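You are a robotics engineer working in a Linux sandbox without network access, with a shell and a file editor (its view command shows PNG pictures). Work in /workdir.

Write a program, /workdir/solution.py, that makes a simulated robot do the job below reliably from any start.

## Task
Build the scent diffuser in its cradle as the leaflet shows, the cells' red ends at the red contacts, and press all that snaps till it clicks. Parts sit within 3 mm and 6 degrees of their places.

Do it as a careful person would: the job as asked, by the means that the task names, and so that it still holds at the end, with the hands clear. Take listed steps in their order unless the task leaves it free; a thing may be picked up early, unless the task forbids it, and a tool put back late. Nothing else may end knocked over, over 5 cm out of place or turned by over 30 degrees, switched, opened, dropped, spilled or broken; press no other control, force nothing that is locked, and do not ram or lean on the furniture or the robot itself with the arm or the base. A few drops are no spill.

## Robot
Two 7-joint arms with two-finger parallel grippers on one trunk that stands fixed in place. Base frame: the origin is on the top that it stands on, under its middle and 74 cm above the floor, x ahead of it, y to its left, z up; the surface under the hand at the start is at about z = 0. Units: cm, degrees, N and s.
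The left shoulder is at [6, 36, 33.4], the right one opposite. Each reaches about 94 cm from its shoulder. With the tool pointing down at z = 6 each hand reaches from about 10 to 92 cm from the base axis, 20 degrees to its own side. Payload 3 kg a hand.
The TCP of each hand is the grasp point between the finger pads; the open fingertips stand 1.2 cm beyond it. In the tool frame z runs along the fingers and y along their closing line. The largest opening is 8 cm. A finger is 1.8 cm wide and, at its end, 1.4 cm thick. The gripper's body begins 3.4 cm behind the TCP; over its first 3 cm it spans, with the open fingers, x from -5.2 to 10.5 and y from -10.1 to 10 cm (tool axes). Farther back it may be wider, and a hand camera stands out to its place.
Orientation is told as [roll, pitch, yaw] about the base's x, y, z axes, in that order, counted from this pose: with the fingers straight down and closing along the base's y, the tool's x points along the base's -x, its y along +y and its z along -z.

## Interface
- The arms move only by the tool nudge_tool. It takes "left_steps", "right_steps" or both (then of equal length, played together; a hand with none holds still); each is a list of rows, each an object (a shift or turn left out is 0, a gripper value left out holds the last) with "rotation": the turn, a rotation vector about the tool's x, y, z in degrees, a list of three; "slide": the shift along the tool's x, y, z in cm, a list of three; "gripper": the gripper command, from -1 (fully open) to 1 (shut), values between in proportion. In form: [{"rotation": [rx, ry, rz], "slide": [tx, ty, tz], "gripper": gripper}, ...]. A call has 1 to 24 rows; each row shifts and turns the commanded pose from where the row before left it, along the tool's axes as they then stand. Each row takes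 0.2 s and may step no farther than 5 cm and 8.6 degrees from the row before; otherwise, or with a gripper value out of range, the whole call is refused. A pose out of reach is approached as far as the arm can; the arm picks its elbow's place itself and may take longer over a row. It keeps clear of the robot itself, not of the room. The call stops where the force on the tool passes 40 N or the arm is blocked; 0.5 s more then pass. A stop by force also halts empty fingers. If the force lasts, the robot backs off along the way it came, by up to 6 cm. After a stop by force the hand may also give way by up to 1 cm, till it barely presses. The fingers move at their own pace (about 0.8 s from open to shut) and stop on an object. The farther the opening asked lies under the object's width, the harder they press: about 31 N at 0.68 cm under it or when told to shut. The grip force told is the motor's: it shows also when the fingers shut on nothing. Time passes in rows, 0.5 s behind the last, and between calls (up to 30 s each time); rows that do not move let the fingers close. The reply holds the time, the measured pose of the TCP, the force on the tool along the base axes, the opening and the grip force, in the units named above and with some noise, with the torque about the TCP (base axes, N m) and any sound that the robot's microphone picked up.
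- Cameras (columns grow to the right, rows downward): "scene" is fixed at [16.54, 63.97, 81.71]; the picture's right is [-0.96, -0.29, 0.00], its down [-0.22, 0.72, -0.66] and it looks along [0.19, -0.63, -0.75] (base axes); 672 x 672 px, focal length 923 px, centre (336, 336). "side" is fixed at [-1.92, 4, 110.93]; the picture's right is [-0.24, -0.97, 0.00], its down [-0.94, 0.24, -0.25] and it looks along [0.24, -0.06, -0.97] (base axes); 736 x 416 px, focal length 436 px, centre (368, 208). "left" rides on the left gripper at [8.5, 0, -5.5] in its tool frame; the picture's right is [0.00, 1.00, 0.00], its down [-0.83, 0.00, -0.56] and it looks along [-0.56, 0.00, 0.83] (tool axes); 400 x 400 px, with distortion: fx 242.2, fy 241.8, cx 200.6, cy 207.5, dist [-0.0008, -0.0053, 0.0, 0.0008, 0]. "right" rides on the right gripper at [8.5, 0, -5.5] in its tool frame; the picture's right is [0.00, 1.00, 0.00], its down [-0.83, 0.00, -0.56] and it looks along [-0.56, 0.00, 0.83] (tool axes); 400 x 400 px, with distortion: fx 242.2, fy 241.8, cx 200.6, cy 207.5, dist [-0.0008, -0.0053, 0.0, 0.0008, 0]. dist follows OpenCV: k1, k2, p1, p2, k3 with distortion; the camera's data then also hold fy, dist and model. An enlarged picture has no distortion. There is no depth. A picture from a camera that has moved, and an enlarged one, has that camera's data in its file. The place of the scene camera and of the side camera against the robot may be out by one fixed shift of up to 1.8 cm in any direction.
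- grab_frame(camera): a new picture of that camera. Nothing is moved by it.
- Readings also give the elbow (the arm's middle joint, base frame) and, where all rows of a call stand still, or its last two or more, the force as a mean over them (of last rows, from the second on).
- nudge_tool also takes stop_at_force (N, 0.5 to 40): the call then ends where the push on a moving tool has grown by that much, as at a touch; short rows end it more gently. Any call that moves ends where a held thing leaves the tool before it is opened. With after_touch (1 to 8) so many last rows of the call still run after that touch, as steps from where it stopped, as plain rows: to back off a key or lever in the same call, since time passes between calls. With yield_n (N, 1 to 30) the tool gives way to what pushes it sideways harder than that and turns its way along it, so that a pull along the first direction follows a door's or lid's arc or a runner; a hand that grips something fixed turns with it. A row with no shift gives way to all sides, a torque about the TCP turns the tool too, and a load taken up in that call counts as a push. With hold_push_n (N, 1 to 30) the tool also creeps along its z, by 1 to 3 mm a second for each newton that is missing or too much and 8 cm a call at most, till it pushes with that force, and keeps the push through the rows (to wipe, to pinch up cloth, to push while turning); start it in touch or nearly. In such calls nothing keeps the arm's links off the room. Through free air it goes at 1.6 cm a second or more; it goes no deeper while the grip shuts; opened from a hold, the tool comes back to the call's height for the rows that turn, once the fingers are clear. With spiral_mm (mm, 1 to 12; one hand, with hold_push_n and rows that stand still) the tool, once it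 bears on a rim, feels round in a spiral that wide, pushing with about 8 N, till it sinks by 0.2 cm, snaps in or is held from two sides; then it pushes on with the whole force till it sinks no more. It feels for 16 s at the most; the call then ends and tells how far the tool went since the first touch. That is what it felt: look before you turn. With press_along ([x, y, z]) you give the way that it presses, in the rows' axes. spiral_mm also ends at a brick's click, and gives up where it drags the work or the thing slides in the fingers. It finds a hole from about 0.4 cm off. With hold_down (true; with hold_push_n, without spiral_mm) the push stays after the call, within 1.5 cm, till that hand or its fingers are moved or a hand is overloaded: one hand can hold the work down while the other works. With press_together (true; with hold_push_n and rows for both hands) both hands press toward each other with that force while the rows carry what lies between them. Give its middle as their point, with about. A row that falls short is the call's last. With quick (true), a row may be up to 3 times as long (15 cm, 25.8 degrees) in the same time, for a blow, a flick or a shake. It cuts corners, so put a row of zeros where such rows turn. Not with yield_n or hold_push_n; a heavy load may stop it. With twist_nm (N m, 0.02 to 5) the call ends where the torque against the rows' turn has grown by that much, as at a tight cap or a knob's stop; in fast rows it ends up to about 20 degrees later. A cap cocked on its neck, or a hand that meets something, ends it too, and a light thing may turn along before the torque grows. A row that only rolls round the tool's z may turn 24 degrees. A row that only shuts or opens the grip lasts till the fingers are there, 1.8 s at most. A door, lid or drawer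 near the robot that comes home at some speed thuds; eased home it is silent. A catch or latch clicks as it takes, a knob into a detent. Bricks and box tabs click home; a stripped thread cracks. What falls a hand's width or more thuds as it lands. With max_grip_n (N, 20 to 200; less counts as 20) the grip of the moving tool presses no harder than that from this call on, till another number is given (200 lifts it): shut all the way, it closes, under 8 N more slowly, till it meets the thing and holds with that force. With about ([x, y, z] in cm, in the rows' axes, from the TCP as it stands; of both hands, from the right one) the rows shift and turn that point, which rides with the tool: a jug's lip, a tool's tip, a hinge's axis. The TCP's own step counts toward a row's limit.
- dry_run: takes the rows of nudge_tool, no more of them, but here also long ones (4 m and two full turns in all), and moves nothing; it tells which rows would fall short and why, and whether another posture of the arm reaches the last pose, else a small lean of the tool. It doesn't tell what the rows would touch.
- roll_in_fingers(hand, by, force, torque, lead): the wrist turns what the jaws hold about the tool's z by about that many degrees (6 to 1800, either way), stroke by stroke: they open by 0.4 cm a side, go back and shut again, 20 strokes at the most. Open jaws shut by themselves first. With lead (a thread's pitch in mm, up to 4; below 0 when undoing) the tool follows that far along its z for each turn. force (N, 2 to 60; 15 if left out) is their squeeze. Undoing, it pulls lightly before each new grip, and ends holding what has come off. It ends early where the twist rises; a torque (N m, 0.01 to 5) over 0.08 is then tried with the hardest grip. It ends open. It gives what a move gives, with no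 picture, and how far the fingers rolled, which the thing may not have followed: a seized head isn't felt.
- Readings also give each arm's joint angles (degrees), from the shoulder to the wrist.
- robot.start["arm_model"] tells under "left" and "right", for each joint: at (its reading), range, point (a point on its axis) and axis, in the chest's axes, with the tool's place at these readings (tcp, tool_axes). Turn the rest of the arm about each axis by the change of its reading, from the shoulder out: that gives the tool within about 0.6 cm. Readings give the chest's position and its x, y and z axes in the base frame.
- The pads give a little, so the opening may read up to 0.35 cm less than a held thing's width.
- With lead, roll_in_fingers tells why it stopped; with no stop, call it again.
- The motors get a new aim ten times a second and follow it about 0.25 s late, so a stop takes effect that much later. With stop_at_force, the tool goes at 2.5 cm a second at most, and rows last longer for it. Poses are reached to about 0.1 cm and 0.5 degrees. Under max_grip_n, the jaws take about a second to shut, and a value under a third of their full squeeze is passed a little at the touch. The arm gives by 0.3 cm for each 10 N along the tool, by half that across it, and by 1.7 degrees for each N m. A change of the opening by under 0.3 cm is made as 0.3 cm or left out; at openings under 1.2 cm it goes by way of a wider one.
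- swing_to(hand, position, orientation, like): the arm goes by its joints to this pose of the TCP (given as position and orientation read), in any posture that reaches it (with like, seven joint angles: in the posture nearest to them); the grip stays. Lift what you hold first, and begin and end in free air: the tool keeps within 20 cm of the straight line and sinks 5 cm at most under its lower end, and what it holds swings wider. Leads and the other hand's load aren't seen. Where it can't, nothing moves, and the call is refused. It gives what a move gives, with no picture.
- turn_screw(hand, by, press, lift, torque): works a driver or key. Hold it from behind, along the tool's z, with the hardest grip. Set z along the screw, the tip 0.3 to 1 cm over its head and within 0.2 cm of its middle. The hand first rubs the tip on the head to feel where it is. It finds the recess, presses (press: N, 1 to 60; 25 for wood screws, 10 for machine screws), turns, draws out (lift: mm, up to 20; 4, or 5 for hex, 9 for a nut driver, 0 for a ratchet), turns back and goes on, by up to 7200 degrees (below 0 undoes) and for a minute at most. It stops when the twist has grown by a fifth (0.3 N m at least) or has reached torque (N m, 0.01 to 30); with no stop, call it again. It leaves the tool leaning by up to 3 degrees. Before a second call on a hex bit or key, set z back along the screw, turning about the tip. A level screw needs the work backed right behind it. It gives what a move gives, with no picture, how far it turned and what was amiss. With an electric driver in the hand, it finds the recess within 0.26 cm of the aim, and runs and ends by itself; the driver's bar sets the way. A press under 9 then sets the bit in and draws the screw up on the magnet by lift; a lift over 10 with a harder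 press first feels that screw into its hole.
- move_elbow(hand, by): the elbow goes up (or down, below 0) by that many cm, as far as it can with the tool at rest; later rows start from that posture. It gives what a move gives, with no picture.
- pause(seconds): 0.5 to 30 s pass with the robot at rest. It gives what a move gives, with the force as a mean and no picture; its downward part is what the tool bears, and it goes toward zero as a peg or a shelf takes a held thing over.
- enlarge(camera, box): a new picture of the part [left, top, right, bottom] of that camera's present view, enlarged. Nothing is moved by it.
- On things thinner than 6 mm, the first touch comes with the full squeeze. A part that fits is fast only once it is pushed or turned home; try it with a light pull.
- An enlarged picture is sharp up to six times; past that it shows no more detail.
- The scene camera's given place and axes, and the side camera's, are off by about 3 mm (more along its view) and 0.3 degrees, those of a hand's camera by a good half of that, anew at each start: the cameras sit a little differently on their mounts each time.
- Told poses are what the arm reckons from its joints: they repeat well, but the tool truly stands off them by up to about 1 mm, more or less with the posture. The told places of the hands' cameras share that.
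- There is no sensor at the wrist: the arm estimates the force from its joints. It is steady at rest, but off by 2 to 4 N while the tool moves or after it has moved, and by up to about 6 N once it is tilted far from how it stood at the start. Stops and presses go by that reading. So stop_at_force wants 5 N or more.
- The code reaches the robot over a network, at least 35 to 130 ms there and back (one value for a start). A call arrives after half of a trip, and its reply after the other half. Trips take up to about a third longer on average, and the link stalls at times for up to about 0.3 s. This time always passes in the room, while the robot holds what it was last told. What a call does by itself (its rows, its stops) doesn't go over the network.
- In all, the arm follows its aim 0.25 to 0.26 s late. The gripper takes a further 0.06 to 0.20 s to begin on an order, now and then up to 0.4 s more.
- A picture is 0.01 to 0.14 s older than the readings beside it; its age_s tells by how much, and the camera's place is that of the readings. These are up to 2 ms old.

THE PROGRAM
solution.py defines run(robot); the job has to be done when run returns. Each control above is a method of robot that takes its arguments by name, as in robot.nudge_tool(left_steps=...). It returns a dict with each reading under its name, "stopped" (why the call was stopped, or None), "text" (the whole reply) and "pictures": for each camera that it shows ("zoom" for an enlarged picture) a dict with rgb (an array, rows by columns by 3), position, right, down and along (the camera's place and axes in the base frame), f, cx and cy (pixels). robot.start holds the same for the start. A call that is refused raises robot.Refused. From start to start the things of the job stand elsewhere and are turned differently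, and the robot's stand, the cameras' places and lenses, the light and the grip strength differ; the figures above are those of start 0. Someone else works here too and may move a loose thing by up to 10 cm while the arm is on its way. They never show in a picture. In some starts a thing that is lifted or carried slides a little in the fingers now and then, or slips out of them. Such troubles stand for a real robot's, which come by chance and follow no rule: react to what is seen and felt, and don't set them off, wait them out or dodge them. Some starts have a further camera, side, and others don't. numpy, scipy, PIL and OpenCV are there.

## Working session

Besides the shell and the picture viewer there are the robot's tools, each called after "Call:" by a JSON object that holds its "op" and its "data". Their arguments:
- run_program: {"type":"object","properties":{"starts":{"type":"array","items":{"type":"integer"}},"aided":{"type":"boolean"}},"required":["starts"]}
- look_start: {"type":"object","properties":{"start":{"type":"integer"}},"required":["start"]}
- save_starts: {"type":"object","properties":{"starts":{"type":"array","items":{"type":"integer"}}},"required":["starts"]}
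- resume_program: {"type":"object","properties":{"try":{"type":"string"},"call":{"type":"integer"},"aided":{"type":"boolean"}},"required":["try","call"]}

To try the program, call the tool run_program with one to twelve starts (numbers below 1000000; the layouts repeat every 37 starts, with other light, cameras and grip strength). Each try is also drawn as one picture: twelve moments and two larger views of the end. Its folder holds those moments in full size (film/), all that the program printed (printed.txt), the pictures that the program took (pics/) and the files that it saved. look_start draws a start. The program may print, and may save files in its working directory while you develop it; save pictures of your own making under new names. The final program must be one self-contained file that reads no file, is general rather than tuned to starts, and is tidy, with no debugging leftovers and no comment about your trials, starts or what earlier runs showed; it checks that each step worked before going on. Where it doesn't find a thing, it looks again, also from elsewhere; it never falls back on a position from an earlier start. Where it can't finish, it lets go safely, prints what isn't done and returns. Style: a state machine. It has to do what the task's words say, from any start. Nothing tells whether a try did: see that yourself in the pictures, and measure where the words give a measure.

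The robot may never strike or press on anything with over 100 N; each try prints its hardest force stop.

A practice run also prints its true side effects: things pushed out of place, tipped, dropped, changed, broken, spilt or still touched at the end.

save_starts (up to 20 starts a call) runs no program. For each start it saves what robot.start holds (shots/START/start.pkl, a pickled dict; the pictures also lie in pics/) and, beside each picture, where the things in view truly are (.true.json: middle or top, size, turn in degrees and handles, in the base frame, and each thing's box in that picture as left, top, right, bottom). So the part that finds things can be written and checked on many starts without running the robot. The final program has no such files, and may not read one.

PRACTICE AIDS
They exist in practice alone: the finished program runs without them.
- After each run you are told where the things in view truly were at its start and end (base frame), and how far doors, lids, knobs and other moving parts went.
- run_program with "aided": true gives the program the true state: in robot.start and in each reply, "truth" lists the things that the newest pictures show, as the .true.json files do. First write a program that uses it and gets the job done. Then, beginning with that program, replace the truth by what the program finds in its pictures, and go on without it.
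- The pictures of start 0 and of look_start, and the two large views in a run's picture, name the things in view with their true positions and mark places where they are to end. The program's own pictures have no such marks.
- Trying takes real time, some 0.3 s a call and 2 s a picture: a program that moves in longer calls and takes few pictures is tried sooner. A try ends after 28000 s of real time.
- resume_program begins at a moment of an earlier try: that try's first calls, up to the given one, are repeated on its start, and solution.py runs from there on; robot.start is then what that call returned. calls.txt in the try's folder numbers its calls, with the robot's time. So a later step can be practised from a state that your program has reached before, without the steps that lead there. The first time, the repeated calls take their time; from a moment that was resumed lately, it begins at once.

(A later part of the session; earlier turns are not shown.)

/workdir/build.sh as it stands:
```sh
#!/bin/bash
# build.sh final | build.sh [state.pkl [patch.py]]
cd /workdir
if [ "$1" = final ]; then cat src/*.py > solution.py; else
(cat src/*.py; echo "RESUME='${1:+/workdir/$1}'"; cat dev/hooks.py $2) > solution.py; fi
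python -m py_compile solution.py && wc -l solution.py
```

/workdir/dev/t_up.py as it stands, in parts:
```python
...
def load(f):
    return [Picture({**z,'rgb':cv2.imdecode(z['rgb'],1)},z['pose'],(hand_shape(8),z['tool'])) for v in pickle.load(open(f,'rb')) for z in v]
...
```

```bash
cd /workdir; cut -c1-200 runs/038_start77/log.txt | grep -v "leaflet\|^     #" | head -42; ./build.sh
```

```text
== step 14 tube bundle call 0 t 0 real 0
  found 3/3 in 7s cap(45,-64)0.47 sleeve(25,-85)0.28 bundle(35,-82)0.13
  plan bundle right cost 0.6 at [ 34.45 -85.1    1.97] yaw 76 lean 20 final False call 45
    001_bundle_approach_at s0.41 n615 p4 d[-0.03  0.54  0.02 -0.07  0.03 -1.14] #0 of [0.41 0.41]
  plan bundle right cost 1.4 at [ 34.67 -84.01   1.98] yaw 75 lean 46 final False call 53
    002_bundle_approach_at s0.56 n426 p4 d[-0.01  0.07  0.   -0.18  0.05  0.03]
    003_bundle_carry_held s0.44 n254 p4 d[-0.    0.05  0.06  0.02  0.43 -0.42] #0 of [0.44 0.41 0.36 0.44]
  carry cost 8.8 stage [ 38.5 -83.5   0. ] [-23.9, 36.8, -32.0, 124.4, -100.7, 19.7, -24.8]
     dry 3 row 3 (row 3: joint 1 at its end (1 is at the shoulder); short by 25.2 cm and 33.0 degrees; another posture of the arm r
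     ~ slid #90 t973.4 (held 22.9s) set_down [1.37 0.02 1.61] -> [14.24  1.94  5.76] [ 32.2 -74.7   2. ] y-149.0 t90 w0.0 tcp[ 36.2  -81.56  15.29]
  !! set_down: the hand was stopped on its way call 90 t 973 (array([ 36.2 , -81.56,  15.29]), 0.0, [-33.4, 15.5, -17.3, 131.5, 118.2, 9.7, -120.1])
  found 3/3 in 7s cap(45,-64)0.47 sleeve(25,-85)0.29 bundle(30,-71)0.14
  plan bundle right cost 0.1 at [ 31.71 -73.79   1.97] yaw -61 lean 0 final False call 139
    004_bundle_approach_at s0.50 n864 p4 d[ 0.16 -0.08  0.02 -0.23 -0.11  1.8 ]
  plan bundle right cost 0.1 at [ 32.16 -74.62   1.98] yaw -59 lean 0 final False call 147
    005_bundle_approach_at s0.49 n866 p4 d[-0.02 -0.    0.03 -0.23 -0.07 -0.07]
    006_bundle_carry_held s0.57 n649 p4 d[-0.01 -0.02  0.11 -0.18 -0.25 -0.03]
  carry cost 14.0 stage [ 37.91 -83.35   1.97] [-59.2, 22.3, 2.6, 142.4, -4.6, 15.1, 6.8]
    007_bundle_set_down_held s0.57 n657 p4 d[ 0.   -0.04  0.02 -0.06  0.07  0.04]
    TRUE tube bundle [34.11  8.94  1.4 ] y-100 t90 
  plan bundle right cost 1.4 at [ 38.88 -77.83   1.97] yaw 80 lean 46 final False call 185
    008_bundle_approach_at s0.49 n458 p4 d[-0.06 -0.04  0.01  0.01  0.01 -0.14]
    009_bundle_carry_held s0.44 n250 p4 d[ 0.55  0.   -0.79 -0.58 -1.14  0.78] #3 of [0.39 0.4  0.4  0.44]
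  carry cost 8.8 stage [ 42. -80.   0.] [-44.6, 29.4, -1.6, 129.8, -103.8, 36.3, -28.8]
    010_bundle_set_down_held s0.41 n253 p4 d[-0.03  0.05  0.04 -0.02 -0.39  0.55] #0 of [0.41 0.41 0.39 0.16]
    TRUE tube bundle [33.92 11.85  2.8 ] y123 t178 
  plan bundle right cost 0.2 at [ 42.   -80.     6.59] yaw 14 lean 15 final True call 228
    011_bundle_approach_at s0.53 n674 p4 d[-0.6   0.3  -0.08 -0.01  0.04  0.74]
    012_bundle_carry_held s0.50 n660 p4 d[-0.03  0.08  0.07  0.83  0.36 -0.02]
  carry cost 2.1 seat [-45.8, -21.6, 13.6, 166.9, 7.5, 49.2, -3.6]
    013_bundle_align_held s0.53 n668 p4 d[-0.2  -0.03 -0.   -0.16 -1.23  0.79] #1 of [0.45 0.53 0.41 0.23]
    014_bundle_align_work s0.52 n2001 p7 d[ 0.1  -0.06 -0.05  0.02  0.11  0.15]
    015_bundle_align_held s0.52 n666 p4 d[-0.    0.03 -0.03 -0.13 -0.39 -0.08]
    016_bundle_align_work s0.52 n1894 p8 d[-0.02  0.01 -0.02 -0.01  0.08 -0.01]
    017_bundle_check_check s0.59 n662 p4 d[ 0.02  0.01 -0.02  0.17  0.15  0.37]
    TRUE tube bundle [5.6  0.01 8.3 ] y73 t180 
== step 15 clear sleeve call 296 t 1140 real 221
  plan sleeve right cost 1.3 at [ 23.68 -84.86   2.76] yaw -31 lean 46 final False call 296
    018_sleeve_approach_at s0.46 n491 p4 d[-0.06  0.04 -0.13  0.    0.01 -0.97]
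    019_sleeve_carry_held s0.46 n530 p4 d[ 0.06  0.05 -0.11 -0.22  0.02  0.  ]
  carry cost 8.7 stage [ 24.5 -83.5   0. ] [-60.4, 43.9, -2.2, 98.8, -20.6, 79.6, -19.0]
    020_sleeve_set_down_held s0.42 n527 p4 d[ 0.01  0.04  0.09  0.28  0.14 -0.  ] #0 of [0.42 0.42 0.39 0.2 ]
2178 solution.py
```

Call:
{"op": "run_program", "data": {"starts": [82,83,84,85,87,88,89,90,91,92,95,96], "aided": true}}

```text
start 82: the program ran to its end; ended at 2169 s after 2106 calls; force stops 0; side effects: none; picture: runs/039_start82/film.png
truly, at the start (base frame, cm): diffuser chassis middle [11.6, 19.5, 1.6], turned -5.0 degrees; small fan middle [56.3, 42.7, 0.5], turned 67.0 degrees; circuit board middle [18.5, 45.0, 1.4], turned -131.0 degrees; filter pad middle [17.5, 3.1, 0.5], turned -121.0 degrees; scented tube bundle middle [39.7, -20.4, 3.4], turned 89.0 degrees; fan retainer middle [29.7, 36.8, 0.5], turned 110.0 degrees; fan retainer middle [38.1, 55.7, 0.5], turned -4.0 degrees; battery cell middle [35.0, 26.1, 0.7], turned -66.0 degrees; battery cell middle [29.4, 33.0, 0.7], turned -173.0 degrees; diffuser cover middle [20.3, -10.6, 1.7], turned 154.0 degrees; battery hatch middle [43.0, 36.6, 0.8], turned 136.0 degrees; speed knob middle [41.6, 26.0, 0.8], turned 135.0 degrees; green key cap middle [24.3, 6.3, 0.6], turned 129.0 degrees; red key cap middle [41.1, 4.7, 0.6], turned 85.0 degrees; turret cup middle [42.5, 12.5, 1.7], turned 141.0 degrees; clear sleeve middle [49.1, -6.3, 2.8], turned -39.0 degrees
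truly, at the end (base frame, cm): diffuser chassis middle [29.5, 14.0, 2.2], turned -90.0 degrees; small fan middle [29.5, 8.5, 2.6], turned 0.0 degrees; filter pad middle [17.5, 3.1, 0.5], turned -121.0 degrees; scented tube bundle middle [39.7, -20.4, 3.4], turned 89.0 degrees; fan retainer middle [27.9, 10.1, 3.6], turned 141.0 degrees; fan retainer middle [31.1, 6.9, 3.6], turned 116.0 degrees; battery cell middle [30.6, 19.6, 2.9], turned -90.0 degrees; battery cell middle [28.4, 19.6, 2.9], turned -90.0 degrees; diffuser cover middle [29.5, 14.0, 3.2], turned -90.0 degrees; battery hatch middle [29.5, 19.6, 4.8], turned 90.0 degrees; speed knob middle [41.6, 26.0, 0.8], turned 135.0 degrees; green key cap middle [24.3, 6.3, 0.6], turned 129.0 degrees; red key cap middle [28.2, 12.9, 5.1], turned 40.0 degrees; turret cup middle [42.5, 12.5, 1.7], turned 141.0 degrees; clear sleeve middle [49.1, -6.3, 2.8], turned -39.0 degrees; vent cap middle [49.6, -18.9, 1.0], turned 179.0 degrees
Not done: green key cap, speed knob, filter pad, turret cup, tube bundle, clear sleeve, vent cap

start 83: the program ran to its end; ended at 2093 s after 1906 calls; force stops 0; side effects: none; picture: runs/039_start83/film.png
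truly, at the start (base frame, cm): diffuser chassis middle [13.4, 21.0, 1.6], turned -165.0 degrees; small fan middle [12.3, -4.7, 0.5], turned -112.0 degrees; circuit board middle [27.3, 14.5, 1.4], turned -25.0 degrees; filter pad middle [41.1, -4.3, 0.5], turned 72.0 degrees; scented tube bundle middle [39.2, -36.4, 3.4], turned 88.0 degrees; fan retainer middle [49.2, -15.8, 0.5], turned 93.0 degrees; fan retainer middle [36.1, -1.2, 0.5], turned 47.0 degrees; battery cell middle [37.7, 6.9, 0.7], turned 180.0 degrees; battery cell middle [47.2, -1.6, 0.7], turned -72.0 degrees; diffuser cover middle [29.3, -27.4, 1.7], turned -176.0 degrees; battery hatch middle [47.9, 14.3, 0.8], turned -170.0 degrees; speed knob middle [21.5, -5.9, 0.8], turned -15.0 degrees; green key cap middle [58.7, -40.2, 0.6], turned 117.0 degrees; red key cap middle [23.5, -35.5, 0.6], turned -113.0 degrees; turret cup middle [32.4, -51.1, 1.7], turned -108.0 degrees; clear sleeve middle [49.5, -31.0, 2.8], turned 164.0 degrees
truly, at the end (base frame, cm): diffuser chassis middle [29.5, -6.0, 2.2], turned -90.0 degrees; small fan middle [29.6, -11.5, 2.6], turned 0.0 degrees; circuit board middle [29.6, -6.0, 4.0], turned -90.0 degrees; filter pad middle [29.1, -11.8, 5.2], turned 81.0 degrees; scented tube bundle middle [39.2, -36.4, 3.4], turned 88.0 degrees; battery cell middle [28.4, -0.4, 2.9], turned -90.0 degrees; battery cell middle [30.6, -0.4, 2.9], turned -89.0 degrees; diffuser cover middle [29.5, -6.0, 3.2], turned -90.0 degrees; battery hatch middle [29.5, -0.4, 4.8], turned 90.0 degrees; speed knob middle [30.4, -6.0, 5.3], turned 165.0 degrees; green key cap middle [28.3, -4.9, 5.1], turned -153.0 degrees; red key cap middle [28.3, -7.1, 5.1], turned -98.0 degrees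; turret cup middle [32.4, -51.1, 1.7], turned -108.0 degrees; clear sleeve middle [49.5, -31.0, 2.8], turned 164.0 degrees; vent cap middle [42.4, -17.5, 1.0], turned 140.0 degrees; wedge cap middle [33.4, 63.2, 1.0], turned -70.0 degrees
Not done: filter pad, turret cup, tube bundle, clear sleeve, vent cap

start 84: the program ran to its end; ended at 1643 s after 1573 calls; force stops 0; side effects: none; picture: runs/039_start84/film.png
truly, at the start (base frame, cm): diffuser chassis middle [19.3, 5.2, 1.6], turned -55.0 degrees; small fan middle [46.7, 16.3, 0.5], turned -97.0 degrees; circuit board middle [49.5, 6.2, 1.4], turned -125.0 degrees; filter pad middle [50.4, -44.9, 0.5], turned 61.0 degrees; scented tube bundle middle [43.3, -58.2, 3.4], turned 96.0 degrees; fan retainer middle [19.0, -19.7, 0.5], turned -44.0 degrees; fan retainer middle [53.9, -35.6, 0.5], turned -157.0 degrees; battery cell middle [34.7, -7.9, 0.7], turned -118.0 degrees; battery cell middle [41.8, -4.3, 0.7], turned -6.0 degrees; diffuser cover middle [23.3, -56.2, 1.7], turned 126.0 degrees; battery hatch middle [37.3, -21.7, 0.8], turned -167.0 degrees; speed knob middle [48.8, -61.3, 0.8], turned 2.0 degrees; green key cap middle [20.2, -28.5, 0.6], turned 106.0 degrees; red key cap middle [27.2, -40.1, 0.6], turned -6.0 degrees; turret cup middle [29.6, -74.4, 1.7], turned 123.0 degrees; clear sleeve middle [50.0, -21.4, 2.8], turned -89.0 degrees
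truly, at the end (base frame, cm): diffuser chassis middle [29.5, -26.0, 2.2], turned -90.0 degrees; small fan middle [29.5, -31.5, 2.6], turned 0.0 degrees; circuit board middle [29.5, -26.0, 4.0], turned -90.0 degrees; filter pad middle [29.5, -31.5, 4.9], turned 69.0 degrees; scented tube bundle middle [29.6, -31.6, 8.9], turned 127.0 degrees; fan retainer middle [27.9, -29.9, 3.6], turned 73.0 degrees; battery cell middle [30.6, -20.4, 2.9], turned -90.0 degrees; battery cell middle [28.4, -20.4, 2.9], turned -90.0 degrees; diffuser cover middle [29.5, -26.0, 3.2], turned -90.0 degrees; battery hatch middle [29.5, -20.4, 4.8], turned -90.0 degrees; speed knob middle [30.3, -26.0, 5.3], turned 17.0 degrees; green key cap middle [28.2, -24.9, 5.1], turned 56.0 degrees; red key cap middle [28.2, -27.1, 5.1], turned 99.0 degrees; turret cup middle [29.5, -31.5, 6.1], turned -162.0 degrees; clear sleeve middle [29.5, -31.5, 9.7], turned 101.0 degrees; vent cap middle [29.5, -31.5, 13.5], turned 126.0 degrees
The diffuser is built.

start 85: the program ran to its end; ended at 2062 s after 1992 calls; force stops 0; side effects: none; picture: runs/039_start85/film.png
truly, at the start (base frame, cm): diffuser chassis middle [25.3, 27.8, 1.6], turned -162.0 degrees; small fan middle [17.8, -4.3, 0.5], turned -31.0 degrees; circuit board middle [46.7, 25.8, 1.4], turned -91.0 degrees; filter pad middle [38.6, 5.3, 0.5], turned 161.0 degrees; scented tube bundle middle [41.0, -29.0, 3.4], turned 106.0 degrees; fan retainer middle [35.2, 10.5, 0.5], turned 45.0 degrees; fan retainer middle [37.3, 20.8, 0.5], turned -125.0 degrees; battery cell middle [40.4, -6.2, 0.7], turned -36.0 degrees; battery cell middle [45.9, -0.6, 0.7], turned -32.0 degrees; diffuser cover middle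 [12.8, -21.2, 1.7], turned -25.0 degrees; battery hatch middle [51.9, 18.5, 0.8], turned -56.0 degrees; speed knob middle [37.2, 14.8, 0.8], turned 128.0 degrees; green key cap middle [39.6, -1.2, 0.6], turned 166.0 degrees; red key cap middle [23.6, -4.7, 0.6], turned -47.0 degrees; turret cup middle [29.5, -31.7, 1.7], turned 165.0 degrees; clear sleeve middle [47.4, -18.2, 2.8], turned -2.0 degrees
truly, at the end (base frame, cm): diffuser chassis middle [29.5, -6.0, 2.2], turned -90.0 degrees; circuit board middle [29.5, -6.0, 4.0], turned -89.0 degrees; filter pad middle [38.6, 5.3, 0.5], turned 161.0 degrees; scented tube bundle middle [41.0, -29.0, 3.4], turned 106.0 degrees; battery cell middle [28.4, -0.4, 2.9], turned -89.0 degrees; battery cell middle [30.6, -0.4, 2.9], turned -90.0 degrees; diffuser cover middle [29.5, -6.0, 3.2], turned -90.0 degrees; battery hatch middle [29.5, -0.4, 4.8], turned -90.0 degrees; speed knob middle [37.2, 14.8, 0.8], turned 128.0 degrees; turret cup middle [29.5, -31.7, 1.7], turned 165.0 degrees; clear sleeve middle [47.4, -18.2, 2.8], turned -2.0 degrees; vent cap middle [51.3, -28.9, 1.0], turned -46.0 degrees
Not done: red key cap, green key cap, speed knob, filter pad, turret cup, tube bundle, clear sleeve, vent cap

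start 87: the program ran to its end; ended at 1400 s after 1449 calls; force stops 0; side effects: none; picture: runs/039_start87/film.png
truly, at the start (base frame, cm): diffuser chassis middle [13.3, 14.6, 1.6], turned -155.0 degrees; small fan middle [43.4, 7.8, 0.5], turned 60.0 degrees; circuit board middle [31.3, 35.9, 1.4], turned -66.0 degrees; filter pad middle [44.2, -7.2, 0.5], turned 99.0 degrees; scented tube bundle middle [31.8, -33.3, 3.4], turned 95.0 degrees; fan retainer middle [42.6, 2.2, 0.5], turned 43.0 degrees; fan retainer middle [55.2, 32.4, 0.5], turned 152.0 degrees; battery cell middle [34.9, 20.7, 0.7], turned 10.0 degrees; battery cell middle [42.6, 18.6, 0.7], turned 87.0 degrees; diffuser cover middle [16.4, -18.3, 1.7], turned -15.0 degrees; battery hatch middle [36.7, 45.4, 0.8], turned 105.0 degrees; speed knob middle [27.2, 22.9, 0.8], turned 14.0 degrees; green key cap middle [31.9, -17.4, 0.6], turned -69.0 degrees; red key cap middle [37.6, 4.8, 0.6], turned -70.0 degrees; turret cup middle [15.5, -3.5, 1.7], turned -128.0 degrees; clear sleeve middle [60.9, -27.9, 2.8], turned 96.0 degrees
truly, at the end (base frame, cm): diffuser chassis middle [29.5, 4.0, 2.2], turned -90.0 degrees; small fan middle [29.6, -1.5, 2.6], turned 90.0 degrees; circuit board middle [29.5, 4.0, 4.0], turned -90.0 degrees; filter pad middle [29.6, -1.5, 4.9], turned 139.0 degrees; scented tube bundle middle [29.6, -1.5, 8.9], turned 126.0 degrees; fan retainer middle [31.1, -3.1, 3.6], turned 72.0 degrees; fan retainer middle [27.9, 0.1, 3.6], turned 63.0 degrees; battery cell middle [30.6, 9.6, 2.9], turned -91.0 degrees; battery cell middle [28.4, 9.6, 2.9], turned -91.0 degrees; diffuser cover middle [29.5, 4.0, 3.2], turned -90.0 degrees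; battery hatch middle [29.6, 9.6, 4.8], turned -90.0 degrees; speed knob middle [30.3, 4.0, 5.3], turned 118.0 degrees; green key cap middle [28.2, 5.1, 5.1], turned 6.0 degrees; red key cap middle [28.2, 2.9, 5.1], turned 6.0 degrees; clear sleeve middle [29.5, -1.5, 9.7], turned -101.0 degrees; vent cap middle [29.5, -1.5, 13.5], turned -19.0 degrees
The diffuser is built.

start 88: the program ran to its end; ended at 1221 s after 1267 calls; force stops 2, the hardest at 92 N; side effects: none; picture: runs/039_start88/film.png
truly, at the start (base frame, cm): diffuser chassis middle [18.6, 20.3, 1.6], turned -75.0 degrees; small fan middle [43.6, -20.5, 0.5], turned 100.0 degrees; circuit board middle [50.4, -1.0, 1.4], turned 29.0 degrees; filter pad middle [58.0, -38.4, 0.5], turned -151.0 degrees; scented tube bundle middle [40.0, -38.6, 3.4], turned 90.0 degrees; fan retainer middle [44.8, 1.2, 0.5], turned 61.0 degrees; fan retainer middle [35.9, 29.2, 0.5], turned -88.0 degrees; battery cell middle [39.8, 1.7, 0.7], turned -74.0 degrees; battery cell middle [49.1, 15.7, 0.7], turned -177.0 degrees; diffuser cover middle [32.5, -28.5, 1.7], turned -95.0 degrees; battery hatch middle [36.8, 15.6, 0.8], turned 6.0 degrees; speed knob middle [30.3, 17.5, 0.8], turned 104.0 degrees; green key cap middle [38.9, -32.7, 0.6], turned -141.0 degrees; red key cap middle [22.7, -0.6, 0.6], turned -171.0 degrees; turret cup middle [19.7, -30.7, 1.7], turned -172.0 degrees; clear sleeve middle [51.5, -29.3, 2.8], turned 166.0 degrees
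truly, at the end (base frame, cm): diffuser chassis middle [29.5, -6.0, 2.2], turned -90.0 degrees; small fan middle [29.5, -11.4, 2.6], turned 90.0 degrees; circuit board middle [29.5, -5.9, 4.0], turned -90.0 degrees; filter pad middle [29.6, -11.5, 4.9], turned -86.0 degrees; scented tube bundle middle [29.6, -11.4, 8.9], turned -19.0 degrees; battery cell middle [30.6, -0.4, 2.9], turned -90.0 degrees; battery cell middle [28.4, -0.4, 3.0], turned -90.0 degrees; diffuser cover middle [29.5, -6.0, 3.2], turned -90.0 degrees; battery hatch middle [29.5, -0.4, 4.8], turned -89.0 degrees; speed knob middle [30.3, -5.9, 5.3], turned -90.0 degrees; green key cap middle [28.2, -4.8, 5.1], turned -155.0 degrees; red key cap middle [28.2, -7.0, 5.1], turned 84.0 degrees; turret cup middle [29.6, -11.5, 6.1], turned -90.0 degrees; clear sleeve middle [29.6, -11.5, 9.7], turned -121.0 degrees; vent cap middle [29.6, -11.5, 13.5], turned -18.0 degrees; wedge cap middle [33.4, 63.2, 1.0], turned -70.0 degrees
The diffuser is built.

start 89: the program ran to its end; ended at 1409 s after 1506 calls; force stops 0; side effects: none; picture: runs/039_start89/film.png
truly, at the start (base frame, cm): diffuser chassis middle [29.1, 18.3, 1.6], turned -91.0 degrees; small fan middle [21.1, 6.8, 0.5], turned 90.0 degrees; circuit board middle [55.8, 24.7, 1.4], turned -26.0 degrees; filter pad middle [47.8, -41.6, 0.5], turned 165.0 degrees; scented tube bundle middle [48.5, -28.2, 3.4], turned 119.0 degrees; fan retainer middle [47.0, 32.2, 0.5], turned 113.0 degrees; fan retainer middle [26.7, 34.2, 0.5], turned -128.0 degrees; battery cell middle [40.7, 14.7, 0.7], turned -110.0 degrees; battery cell middle [44.9, -5.2, 0.7], turned 162.0 degrees; diffuser cover middle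 [34.6, -26.5, 1.7], turned -155.0 degrees; battery hatch middle [51.5, 16.6, 0.8], turned -35.0 degrees; speed knob middle [50.1, 1.5, 0.8], turned 127.0 degrees; green key cap middle [22.5, -25.7, 0.6], turned -58.0 degrees; red key cap middle [43.9, 4.1, 0.6], turned 76.0 degrees; turret cup middle [19.7, -42.4, 1.7], turned 28.0 degrees; clear sleeve middle [44.2, -11.2, 2.8], turned 21.0 degrees
truly, at the end (base frame, cm): diffuser chassis middle [29.5, -6.0, 2.2], turned -90.0 degrees; small fan middle [29.4, -11.5, 2.6], turned 90.0 degrees; circuit board middle [29.4, -6.0, 4.0], turned -90.0 degrees; filter pad middle [29.4, -11.5, 4.9], turned -56.0 degrees; scented tube bundle middle [29.5, -11.4, 8.9], turned -90.0 degrees; fan retainer middle [31.1, -13.1, 3.6], turned 24.0 degrees; fan retainer middle [27.9, -9.9, 3.6], turned -82.0 degrees; battery cell middle [30.6, -0.4, 2.9], turned -89.0 degrees; battery cell middle [28.4, -0.4, 2.9], turned -90.0 degrees; diffuser cover middle [29.5, -6.0, 3.2], turned -90.0 degrees; battery hatch middle [29.5, -0.4, 4.8], turned -89.0 degrees; speed knob middle [30.2, -6.0, 5.3], turned -54.0 degrees; green key cap middle [28.1, -4.9, 5.1], turned 18.0 degrees; red key cap middle [28.1, -7.1, 5.1], turned 89.0 degrees; turret cup middle [29.5, -11.5, 6.1], turned 126.0 degrees; clear sleeve middle [29.5, -11.5, 9.7], turned -96.0 degrees
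Pressed hard, but not heard to click: cover
The diffuser is built.

start 90: the program ran to its end; ended at 1398 s after 1504 calls; force stops 0; side effects: none; picture: runs/039_start90/film.png
truly, at the start (base frame, cm): diffuser chassis middle [9.1, 15.3, 1.6], turned -176.0 degrees; small fan middle [44.4, 26.7, 0.5], turned 160.0 degrees; circuit board middle [29.5, 33.6, 1.4], turned 69.0 degrees; filter pad middle [38.2, 1.8, 0.5], turned -102.0 degrees; scented tube bundle middle [32.5, -29.7, 3.4], turned 113.0 degrees; fan retainer middle [41.9, -11.1, 0.5], turned -23.0 degrees; fan retainer middle [24.5, 15.0, 0.5], turned 5.0 degrees; battery cell middle [29.6, 13.4, 0.7], turned -163.0 degrees; battery cell middle [48.6, 17.9, 0.7], turned -68.0 degrees; diffuser cover middle [50.1, -35.2, 1.7], turned 21.0 degrees; battery hatch middle [46.0, 2.1, 0.8], turned -141.0 degrees; speed knob middle [36.5, -13.2, 0.8], turned 64.0 degrees; green key cap middle [31.2, -7.6, 0.6], turned 121.0 degrees; red key cap middle [36.5, 6.5, 0.6], turned -87.0 degrees; turret cup middle [23.8, -30.1, 1.7], turned -153.0 degrees; clear sleeve middle [34.2, -19.4, 2.8], turned 83.0 degrees
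truly, at the end (base frame, cm): diffuser chassis middle [24.5, -1.1, 2.2], turned -90.0 degrees; small fan middle [24.5, -6.5, 2.6], turned 90.0 degrees; circuit board middle [24.4, -1.1, 4.0], turned -90.0 degrees; filter pad middle [24.4, -6.6, 4.9], turned -101.0 degrees; scented tube bundle middle [24.4, -6.6, 8.9], turned 55.0 degrees; fan retainer middle [26.1, -8.2, 3.6], turned -53.0 degrees; fan retainer middle [22.9, -5.0, 3.6], turned -9.0 degrees; battery cell middle [25.5, 4.5, 2.9], turned -90.0 degrees; battery cell middle [23.4, 4.5, 2.9], turned -89.0 degrees; diffuser cover middle [24.5, -1.1, 3.2], turned -90.0 degrees; battery hatch middle [24.4, 4.5, 4.8], turned -89.0 degrees; speed knob middle [25.2, -1.1, 5.3], turned -25.0 degrees; green key cap middle [23.1, 0.0, 5.1], turned 78.0 degrees; red key cap middle [23.1, -2.2, 5.1], turned -162.0 degrees; turret cup middle [24.5, -6.6, 6.1], turned -17.0 degrees; clear sleeve middle [24.5, -6.6, 9.7], turned 111.0 degrees
The diffuser is built.

start 91: the program ran to its end; ended at 1525 s after 1542 calls; force stops 0; side effects: none; picture: runs/039_start91/film.png
truly, at the start (base frame, cm): diffuser chassis middle [14.8, 20.0, 1.6], turned 175.0 degrees; small fan middle [32.6, 12.8, 0.5], turned 3.0 degrees; circuit board middle [41.2, 9.0, 1.4], turned 179.0 degrees; filter pad middle [44.4, -30.7, 0.5], turned 175.0 degrees; scented tube bundle middle [50.8, -38.8, 3.4], turned 91.0 degrees; fan retainer middle [56.4, 27.5, 0.5], turned 49.0 degrees; fan retainer middle [38.6, 2.2, 0.5], turned -28.0 degrees; battery cell middle [44.8, 16.6, 0.7], turned -6.0 degrees; battery cell middle [54.8, 12.7, 0.7], turned -86.0 degrees; diffuser cover middle [21.4, -26.8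, 1.7], turned -50.0 degrees; battery hatch middle [46.3, 26.0, 0.8], turned 125.0 degrees; speed knob middle [38.2, -6.4, 0.8], turned -84.0 degrees; green key cap middle [25.7, 10.4, 0.6], turned -169.0 degrees; red key cap middle [42.0, -6.1, 0.6], turned 55.0 degrees; turret cup middle [36.3, -29.2, 1.7], turned -46.0 degrees; clear sleeve middle [40.9, -16.2, 2.8], turned -27.0 degrees
truly, at the end (base frame, cm): diffuser chassis middle [29.5, -6.0, 2.2], turned -90.0 degrees; small fan middle [29.5, -11.5, 2.6], turned 0.0 degrees; circuit board middle [29.5, -6.0, 4.0], turned -91.0 degrees; filter pad middle [29.6, -11.6, 4.9], turned 3.0 degrees; scented tube bundle middle [29.6, -11.4, 8.9], turned -162.0 degrees; fan retainer middle [31.1, -13.1, 3.6], turned -71.0 degrees; battery cell middle [30.6, -0.4, 2.9], turned -90.0 degrees; battery cell middle [28.4, -0.4, 2.9], turned -90.0 degrees; diffuser cover middle [29.5, -6.0, 3.2], turned -90.0 degrees; battery hatch middle [29.5, -0.4, 4.8], turned 89.0 degrees; speed knob middle [30.3, -6.0, 5.3], turned -55.0 degrees; green key cap middle [28.3, -4.8, 5.1], turned -171.0 degrees; red key cap middle [28.2, -7.0, 5.1], turned 84.0 degrees; turret cup middle [29.5, -11.5, 6.1], turned -18.0 degrees; clear sleeve middle [29.5, -11.5, 9.7], turned -147.0 degrees; vent cap middle [29.5, -11.5, 13.5], turned -162.0 degrees
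The diffuser is built.

start 92: the program ran to its end; ended at 1207 s after 1272 calls; force stops 0; side effects: none; picture: runs/039_start92/film.png
truly, at the start (base frame, cm): diffuser chassis middle [29.0, 27.0, 1.6], turned 40.0 degrees; small fan middle [39.5, 6.0, 0.5], turned -63.0 degrees; circuit board middle [49.8, 34.1, 1.4], turned -171.0 degrees; filter pad middle [12.5, -1.3, 0.5], turned -173.0 degrees; scented tube bundle middle [47.1, -24.1, 3.4], turned 88.0 degrees; fan retainer middle [39.5, 37.6, 0.5], turned -176.0 degrees; fan retainer middle [41.2, 26.6, 0.5], turned -34.0 degrees; battery cell middle [51.3, 10.6, 0.7], turned 3.0 degrees; battery cell middle [52.8, 22.1, 0.7], turned 158.0 degrees; diffuser cover middle [31.1, -22.8, 1.7], turned -96.0 degrees; battery hatch middle [42.7, 46.2, 0.8], turned -51.0 degrees; speed knob middle [14.7, 7.7, 0.8], turned 67.0 degrees; green key cap middle [42.2, 13.8, 0.6], turned 2.0 degrees; red key cap middle [21.4, -25.9, 0.6], turned 68.0 degrees; turret cup middle [8.9, -13.1, 1.7], turned 158.0 degrees; clear sleeve middle [50.4, -6.9, 2.8], turned -27.0 degrees
truly, at the end (base frame, cm): diffuser chassis middle [29.5, 3.9, 2.2], turned -90.0 degrees; small fan middle [29.5, -1.6, 2.6], turned -90.0 degrees; circuit board middle [29.5, 4.0, 4.0], turned -90.0 degrees; scented tube bundle middle [29.5, -1.7, 8.9], turned 54.0 degrees; battery cell middle [30.6, 9.6, 2.9], turned -90.0 degrees; battery cell middle [28.4, 9.5, 2.9], turned -90.0 degrees; diffuser cover middle [29.5, 3.9, 3.2], turned -90.0 degrees; battery hatch middle [29.5, 9.5, 4.8], turned -90.0 degrees; speed knob middle [30.3, 4.0, 5.3], turned 21.0 degrees; green key cap middle [28.2, 5.1, 5.1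], turned 62.0 degrees; red key cap middle [28.2, 2.9, 5.1], turned -52.0 degrees; turret cup middle [29.5, -1.6, 6.1], turned -18.0 degrees; clear sleeve middle [29.5, -1.6, 9.7], turned 119.0 degrees; vent cap middle [29.5, -1.6, 13.5], turned -90.0 degrees
The diffuser is built.

start 95: the program ran to its end; ended at 1488 s after 1558 calls; force stops 0; side effects: none; picture: runs/039_start95/film.png
truly, at the start (base frame, cm): diffuser chassis middle [26.0, 29.6, 1.6], turned 54.0 degrees; small fan middle [42.3, 22.5, 0.5], turned 140.0 degrees; circuit board middle [22.5, 49.0, 1.4], turned -24.0 degrees; filter pad middle [52.2, -3.7, 0.5], turned 8.0 degrees; scented tube bundle middle [40.8, -18.5, 3.4], turned 93.0 degrees; fan retainer middle [36.1, 24.3, 0.5], turned 40.0 degrees; fan retainer middle [19.3, 11.9, 0.5], turned 29.0 degrees; battery cell middle [41.2, 36.8, 0.7], turned -29.0 degrees; battery cell middle [51.6, 29.0, 1.4], turned -90.0 degrees; diffuser cover middle [30.0, -19.1, 1.7], turned -113.0 degrees; battery hatch middle [49.0, 43.4, 0.8], turned -153.0 degrees; speed knob middle [32.3, 44.1, 0.8], turned 127.0 degrees; green key cap middle [25.8, 1.5, 0.6], turned 101.0 degrees; red key cap middle [31.2, -1.3, 0.6], turned 137.0 degrees; turret cup middle [50.7, 21.7, 1.7], turned 174.0 degrees; clear sleeve middle [47.9, 5.3, 2.8], turned -108.0 degrees
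truly, at the end (base frame, cm): diffuser chassis middle [29.5, 14.0, 2.2], turned -90.0 degrees; small fan middle [29.6, 8.6, 2.6], turned 180.0 degrees; circuit board middle [29.6, 14.0, 4.0], turned -90.0 degrees; filter pad middle [29.6, 8.5, 4.9], turned 102.0 degrees; scented tube bundle middle [29.5, 8.5, 8.9], turned -18.0 degrees; battery cell middle [30.6, 19.6, 2.9], turned -90.0 degrees; battery cell middle [28.4, 19.6, 2.9], turned -90.0 degrees; diffuser cover middle [29.5, 14.0, 3.2], turned -90.0 degrees; battery hatch middle [29.5, 19.6, 4.8], turned -90.0 degrees; speed knob middle [30.4, 14.0, 5.3], turned 112.0 degrees; green key cap middle [28.3, 15.1, 5.1], turned 146.0 degrees; red key cap middle [28.3, 12.9, 5.1], turned 123.0 degrees; turret cup middle [29.6, 8.5, 6.1], turned -90.0 degrees; clear sleeve middle [29.6, 8.5, 9.7], turned 80.0 degrees; vent cap middle [29.6, 8.5, 13.5], turned -162.0 degrees; wedge cap middle [33.3, 70.0, 1.0], turned -30.0 degrees
The diffuser is built.

start 96: the program ran to its end; ended at 2106 s after 1901 calls; force stops 0; side effects: none; picture: runs/039_start96/film.png
truly, at the start (base frame, cm): diffuser chassis middle [9.4, 14.2, 1.6], turned -115.0 degrees; small fan middle [51.1, 5.5, 0.5], turned 91.0 degrees; circuit board middle [46.8, 31.2, 1.4], turned -96.0 degrees; filter pad middle [43.6, -22.1, 0.5], turned 5.0 degrees; scented tube bundle middle [30.1, -33.5, 3.4], turned 63.0 degrees; fan retainer middle [48.5, 25.1, 0.5], turned -161.0 degrees; fan retainer middle [35.9, -8.6, 0.5], turned 56.0 degrees; battery cell middle [33.7, 19.5, 0.7], turned -23.0 degrees; battery cell middle [41.9, 13.8, 0.7], turned -12.0 degrees; diffuser cover middle [15.3, -11.4, 1.7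], turned -159.0 degrees; battery hatch middle [36.8, 35.7, 0.8], turned 67.0 degrees; speed knob middle [20.2, 12.5, 0.8], turned -21.0 degrees; green key cap middle [44.8, 6.1, 0.6], turned -160.0 degrees; red key cap middle [24.0, 18.8, 0.6], turned 114.0 degrees; turret cup middle [21.7, 0.5, 1.7], turned -21.0 degrees; clear sleeve middle [43.6, -11.5, 2.8], turned -101.0 degrees
truly, at the end (base frame, cm): diffuser chassis middle [31.1, 4.6, 2.9], turned -86.0 degrees; small fan middle [31.5, -0.8, 3.3], turned -176.0 degrees; circuit board middle [31.1, 4.6, 4.7], turned -86.0 degrees; filter pad middle [43.6, -22.1, 0.5], turned 5.0 degrees; scented tube bundle middle [30.1, -33.5, 3.4], turned 63.0 degrees; fan retainer middle [29.7, 0.7, 4.3], turned 83.0 degrees; fan retainer middle [33.1, -2.3, 4.3], turned -179.0 degrees; battery cell middle [35.0, 22.5, 0.7], turned 0.0 degrees; battery cell middle [38.4, 11.9, 0.7], turned -100.0 degrees; diffuser cover middle [15.3, -11.4, 1.7], turned -159.0 degrees; battery hatch middle [36.8, 35.7, 0.8], turned 67.0 degrees; speed knob middle [20.2, 12.5, 0.8], turned -21.0 degrees; green key cap middle [44.8, 6.1, 0.6], turned -160.0 degrees; red key cap middle [24.0, 18.8, 0.6], turned 114.0 degrees; turret cup middle [21.7, 0.5, 1.7], turned -21.0 degrees; clear sleeve middle [43.6, -11.5, 2.8], turned -101.0 degrees
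Not done: cell, cell, cover, battery hatch, red key cap, green key cap, speed knob, filter pad, turret cup, tube bundle, clear sleeve, vent cap
```

```bash
cd /workdir; cat dev/dig.py | head -20; sed -n '/== step 10/,$p' runs/039_start82/log.txt | grep -v "leaflet" | cut -c1-230 | head -48
```

```text
import sys,re,glob
def dig(d,width=190):
    L=open(d+'/log.txt').read().split('\n'); step=''; out=[]; last=None; n=0
    for i,l in enumerate(L):
        if l.startswith('=='): step=' '.join(l.split()[2:-6])
        keep=l.lstrip().startswith(('!!','~','END','cpu'))
        if l.lstrip().startswith('!!'):
            l=re.sub(r'\(array\((\[.*?\])\), (\S+), (\[.*\])\)',lambda m:re.sub(r'\s+','',m[1])+' w'+m[2],l)
            prev=L[i-1].strip()
            if prev.startswith('dry'): l+=' | '+re.sub(r'.*\(row \d+: the arm would ','',prev)[:60]
            elif re.match(r'\d\d\d_',prev): l+=' | '+prev[:26]+' '+' '.join(prev.split()[1:3])
        if l.lstrip().startswith('~') and (('cell' in step and (' insert ' in l or ' press ' in l)) or ('set_down' in l and ' w7.' in l) or ('pad' in step and ' insert ' in l)) or l.startswith('cpu'): keep=False
        if 'stock box' in l or 'wedge cap' in l: keep=False
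        if ('passed' in l and 'force' in l) or 'blocked' in l: keep=True
        if 'TRIAL' in l or 'leant' in l: keep=True
        if 'TRUE' in l and 'clicked' not in l and step.split()[-1] not in('chassis','fan','board','pad','bundle') and 'check' in L[i-1]: keep=True; l+=' NOCLICK'
        if 'TRUE clear' in l and 'check' in L[i-1]: keep=True
        if keep:
            key=re.sub(r'[-\d.]+','',l)[:40]
            if key==last: n+=1
== step 10 green key cap call 824 t 768 real 1014
  plan cap right cost 0.5 at [24.37  6.35  1.51] yaw -180 lean 8 final True call 824
    077_cap_approach_at s0.22 n154 p1 d[-0.04  0.03 -0.01 -0.    0.01  0.  ] #0 of [0.22 0.21]
  !! approach: the green key cap is not where it was call 830 t 777 (array([24.39,  6.34,  5.32]), 7.98, [45.8, 21.0, 16.8, 142.3, -43.8, 18.8, -76.8])
  found 7/7 in 13s cap(50,-19)0.47 knob(42,26)0.42 bundle(40,-20)0.37 sleeve(47,-9)0.37 cup(43,13)0.36 pad(18,3)0.36 cap(24,6)0.19
  plan cap right cost 0.5 at [24.38  6.37  1.51] yaw -180 lean 8 final True call 881
    078_cap_approach_at s0.22 n154 p1 d[-0.05  0.01 -0.01 -0.    0.01  0.  ] #0 of [0.22 0.22]
  !! approach: the green key cap is not where it was call 887 t 845 (array([24.42,  6.42,  5.26]), 7.98, [37.8, 22.5, 24.0, 141.4, -51.0, 20.8, -71.6])
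  found 7/7 in 14s cap(50,-19)0.47 knob(42,26)0.41 sleeve(47,-9)0.37 bundle(40,-20)0.36 pad(18,3)0.35 cup(43,13)0.34 cap(76,-8)0.10
  found 7/7 in 15s cap(50,-19)0.50 knob(42,26)0.38 sleeve(47,-9)0.37 bundle(40,-20)0.36 cup(43,12)0.35 pad(18,3)0.31 cap(24,6)0.06
  plan cap right cost 0.5 at [24.39  6.33  1.51] yaw -180 lean 8 final True call 992
    079_cap_approach_at s0.24 n154 p1 d[-0.04  0.03  0.    0.    0.01  0.  ] #0 of [0.24 0.24]
  !! approach: the green key cap is not where it was call 998 t 972 (array([24.38,  6.39,  5.43]), 7.98, [36.8, 22.3, 25.1, 141.5, -50.1, 21.1, -72.3])
  found 7/7 in 13s cap(50,-19)0.48 knob(42,26)0.40 bundle(40,-20)0.38 sleeve(47,-9)0.38 pad(18,3)0.35 cup(43,13)0.35 cap(24,6)0.03
  found 7/7 in 14s cap(50,-19)0.49 bundle(40,-20)0.40 sleeve(47,-9)0.37 knob(42,26)0.37 cup(43,13)0.37 pad(18,3)0.31 cap(24,6)0.02
  plan cap right cost 0.5 at [24.39  6.3   1.51] yaw -180 lean 8 final True call 1103
    080_cap_approach_at s0.21 n154 p1 d[-0.06  0.09  0.   -0.   -0.    0.  ] #0 of [0.21 0.21]
  !! approach: the green key cap is not where it was call 1109 t 1091 (array([24.45,  6.25,  5.31]), 7.98, [35.5, 22.7, 26.1, 141.4, -50.6, 21.7, -72.4])
  found 7/7 in 14s cap(50,-19)0.48 knob(42,26)0.41 sleeve(47,-9)0.37 bundle(40,-20)0.36 pad(18,3)0.36 cup(43,13)0.36 cap(76,-8)0.08
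  found 7/7 in 15s cap(50,-19)0.49 bundle(40,-20)0.39 knob(42,26)0.38 sleeve(47,-9)0.37 cup(43,13)0.36 pad(18,3)0.32 cap(24,6)0.01
  plan cap right cost 0.5 at [24.39  6.31  1.51] yaw -180 lean 8 final True call 1214
    081_cap_approach_at s0.22 n154 p1 d[-0.07  0.07 -0.    0.    0.01 -0.  ] #0 of [0.22 0.23]
  !! approach: the green key cap is not where it was call 1220 t 1214 (array([24.38,  6.38,  5.29]), 7.98, [35.2, 22.9, 26.5, 141.3, -52.3, 21.7, -71.0])
  found 7/7 in 13s cap(50,-19)0.46 knob(42,26)0.40 bundle(40,-20)0.38 sleeve(47,-9)0.37 pad(18,3)0.37 cup(43,13)0.34 cap(76,-8)0.08
  found 7/7 in 15s cap(50,-19)0.50 knob(42,26)0.38 sleeve(47,-9)0.37 bundle(40,-20)0.37 cup(43,13)0.35 pad(18,3)0.33 cap(24,6)0.00
  plan cap right cost 0.5 at [24.38  6.33  1.51] yaw -180 lean 8 final True call 1326
    082_cap_approach_at s0.21 n154 p1 d[-0.04  0.05 -0.03 -0.    0.01 -0.  ] #0 of [0.21 0.21]
  !! approach: the green key cap is not where it was call 1332 t 1341 (array([24.42,  6.3 ,  5.25]), 7.98, [24.5, 25.9, 36.6, 140.3, -59.7, 25.7, -66.2])
  found 7/7 in 13s cap(50,-19)0.48 knob(42,26)0.40 sleeve(47,-9)0.37 bundle(40,-20)0.37 pad(18,3)0.36 cup(43,13)0.36 cap(77,-8)0.07
  found 7/7 in 14s cap(50,-19)0.50 bundle(40,-20)0.40 knob(42,26)0.39 cup(43,12)0.37 sleeve(47,-9)0.37 pad(18,3)0.32 cap(24,6)0.00
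  plan cap right cost 0.5 at [24.37  6.33  1.51] yaw -180 lean 8 final True call 1437
    083_cap_approach_at s0.22 n154 p1 d[-0.04  0.04 -0.    0.    0.   -0.  ] #0 of [0.22 0.23]
  !! approach: the green key cap is not where it was call 1443 t 1466 (array([24.39,  6.32,  5.33]), 7.98, [36.1, 22.5, 25.7, 141.4, -51.1, 21.5, -71.7])
  found 7/7 in 13s cap(50,-19)0.46 knob(42,26)0.40 bundle(40,-20)0.37 sleeve(47,-9)0.36 cup(43,13)0.35 pad(18,3)0.34 cap(24,6)0.00
  found 7/7 in 14s cap(50,-19)0.50 bundle(40,-20)0.40 knob(42,26)0.38 sleeve(47,-9)0.38 cup(43,13)0.36 pad(18,3)0.32 cap(24,6)0.00
  plan cap right cost 0.5 at [24.37  6.32  1.51] yaw -180 lean 8 final True call 1549
    084_cap_approach_at s0.22 n153 p1 d[-0.05  0.05 -0.01  0.01  0.01 -0.  ] #0 of [0.22 0.22]
  !! approach: the green key cap is not where it was call 1555 t 1591 (array([24.4 ,  6.3 ,  5.22]), 7.98, [24.7, 25.8, 36.2, 140.4, -59.5, 25.4, -66.2])
  found 7/7 in 12s cap(50,-19)0.45 knob(42,26)0.39 bundle(40,-20)0.38 sleeve(47,-9)0.37 pad(18,3)0.36 cup(43,13)0.35 cap(77,-8)0.07
  found 7/7 in 14s cap(50,-19)0.50 bundle(40,-20)0.40 cup(43,12)0.37 sleeve(47,-9)0.37 knob(42,26)0.37 pad(18,3)0.33 cap(24,6)0.00
  plan cap right cost 0.5 at [24.39  6.32  1.51] yaw -180 lean 8 final True call 1660
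    085_cap_approach_at s0.22 n154 p1 d[-0.06  0.05 -0.01  0.    0.01 -0.  ] #0 of [0.22 0.22]
  !! approach: the green key cap is not where it was call 1666 t 1712 (array([24.4 ,  6.38,  5.27]), 7.98, [36.6, 22.7, 25.1, 141.4, -51.6, 21.0, -71.2])
  found 7/7 in 13s cap(50,-19)0.45 knob(42,26)0.39 sleeve(47,-9)0.37 bundle(40,-20)0.36 pad(18,3)0.36 cup(43,13)0.35 cap(77,-8)0.07
  found 7/7 in 14s cap(50,-19)0.50 bundle(40,-20)0.39 sleeve(47,-9)0.37 knob(42,26)0.37 cup(43,13)0.35 pad(18,3)0.33 cap(24,6)0.00
  plan cap right cost 0.5 at [24.4   6.34  1.51] yaw -180 lean 8 final True call 1771
    086_cap_approach_at s0.22 n154 p1 d[-0.06  0.03  0.    0.    0.   -0.  ] #0 of [0.22 0.21]
  !! approach: the green key cap is not where it was call 1777 t 1830 (array([24.45,  6.35,  5.28]), 7.98, [35.0, 23.0, 26.7, 141.2, -51.7, 22.0, -71.6])
```

```bash
cd /workdir && python - <<'E'
import cv2,glob,numpy as np
f=glob.glob('runs/039_start82/f077_*.jpg')[0]; im=cv2.imread(f)
import pickle
pose,cov,fp,sup,pics,bl,built=pickle.load(open(f[:-3]+'pkl','rb')); raw=cv2.imdecode(pics[0]['rgb'],1)[...,::-1]
cv2.imwrite('tmp/m.png',np.hstack([im,raw]))
E
sed -n '/== step 12/,$p' runs/039_start83/log.txt | grep -v "leaflet" | cut -c1-200 | head -24
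```

```text
== step 12 filter pad call 832 t 806 real 1042
  plan pad left cost 0.1 at [41.18 -4.28  1.7 ] yaw -150 lean 0 final True call 832
    088_pad_approach_at s0.65 n251 p4 d[-0.06  0.   -0.02 -0.07  0.13  0.  ]
    089_pad_carry_held s0.35 n209 p4 d[ 0.08  0.02 -0.08  0.49 -0.28  0.  ] #0 of [0.35 0.4  0.14 0.1 ]
  carry cost 0.3 seat [47.9, 22.7, 14.6, 131.3, -13.7, 26.7, -61.3]
    090_pad_align_held s0.39 n213 p4 d[-0.04 -0.01 -0.    0.06  0.44  0.  ] #0 of [0.39 0.38 0.17 0.19]
    091_pad_align_work s0.48 n951 p4 d[ 0.08  0.01 -0.01 -0.02  0.2  -0.51]
    092_pad_align_held s0.40 n216 p4 d[ 0.05  0.01  0.04  0.19 -0.04  0.  ] #0 of [0.4  0.4  0.26 0.16]
    093_pad_align_work s0.47 n844 p4 d[ 0.01 -0.02 -0.03 -0.04  0.13 -0.11]
     # 893  row 5 (left hand): touch  F[ 0.8 -0.7  0.6] w2.78 off[-0.02 -0.06  0.58]
    094_pad_check_check s0.37 n258 p1 d[ 0.15  0.18 -0.07  3.25 -3.44 -0.01] #1 of [0.27 0.37]
    TRUE filter pad [ 5.79 -0.44  4.6 ] y171 t17 
     # 903  row 7 (left hand): touch  F[ 0.9 -0.3  1.3] w0.0 z2.71
     # 904 push 10   F[-2.2  0.3  9.7] w0.03 z2.56
    095_pad_check_check s0.31 n257 p1 d[-0.02  0.12  0.43 -0.39  0.18  0.  ] #0 of [0.31 0.37]
  !! check: the part is not on its seat call 908 t 880 (array([ 29.52, -11.55,  10.41]), 7.97, [45.0, 20.2, 17.7, 131.5, -12.2, 29.3, -63.2])
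  found 5/5 in 13s cap(42,-17)0.46 bundle(39,-36)0.37 sleeve(49,-34)0.35 cup(32,-51)0.26 pad(2,3)0.06
  found 5/5 in 14s cap(42,-17)0.43 bundle(39,-36)0.39 sleeve(49,-34)0.36 cup(32,-51)0.29 pad(3,-2)0.05
    096_pad_check_check s0.40 n239 p1 d[-0.11  0.01  0.33 -8.58 10.28  0.07] #1 of [0.29 0.4 ]
    TRUE filter pad [ 5.79 -0.44  4.6 ] y171 t16 
     # 1023  row 7 (left hand): touch  F[ 0.  -1.5  1.8] w0.0 z2.66
     # 1024 push 10   F[-1.2 -1.4  9.4] w0.0 z2.51
    097_pad_check_check s0.42 n246 p1 d[-0.3  -0.08  0.21 -6.08 10.01  0.11] #1 of [0.3  0.42]
  !! check: the part doesn't sit right call 1028 t 1012 (array([ 29.63, -11.47,  10.41]), 8.0, [36.1, 21.7, 26.1, 130.6, -18.7, 31.3, -58.8])
```

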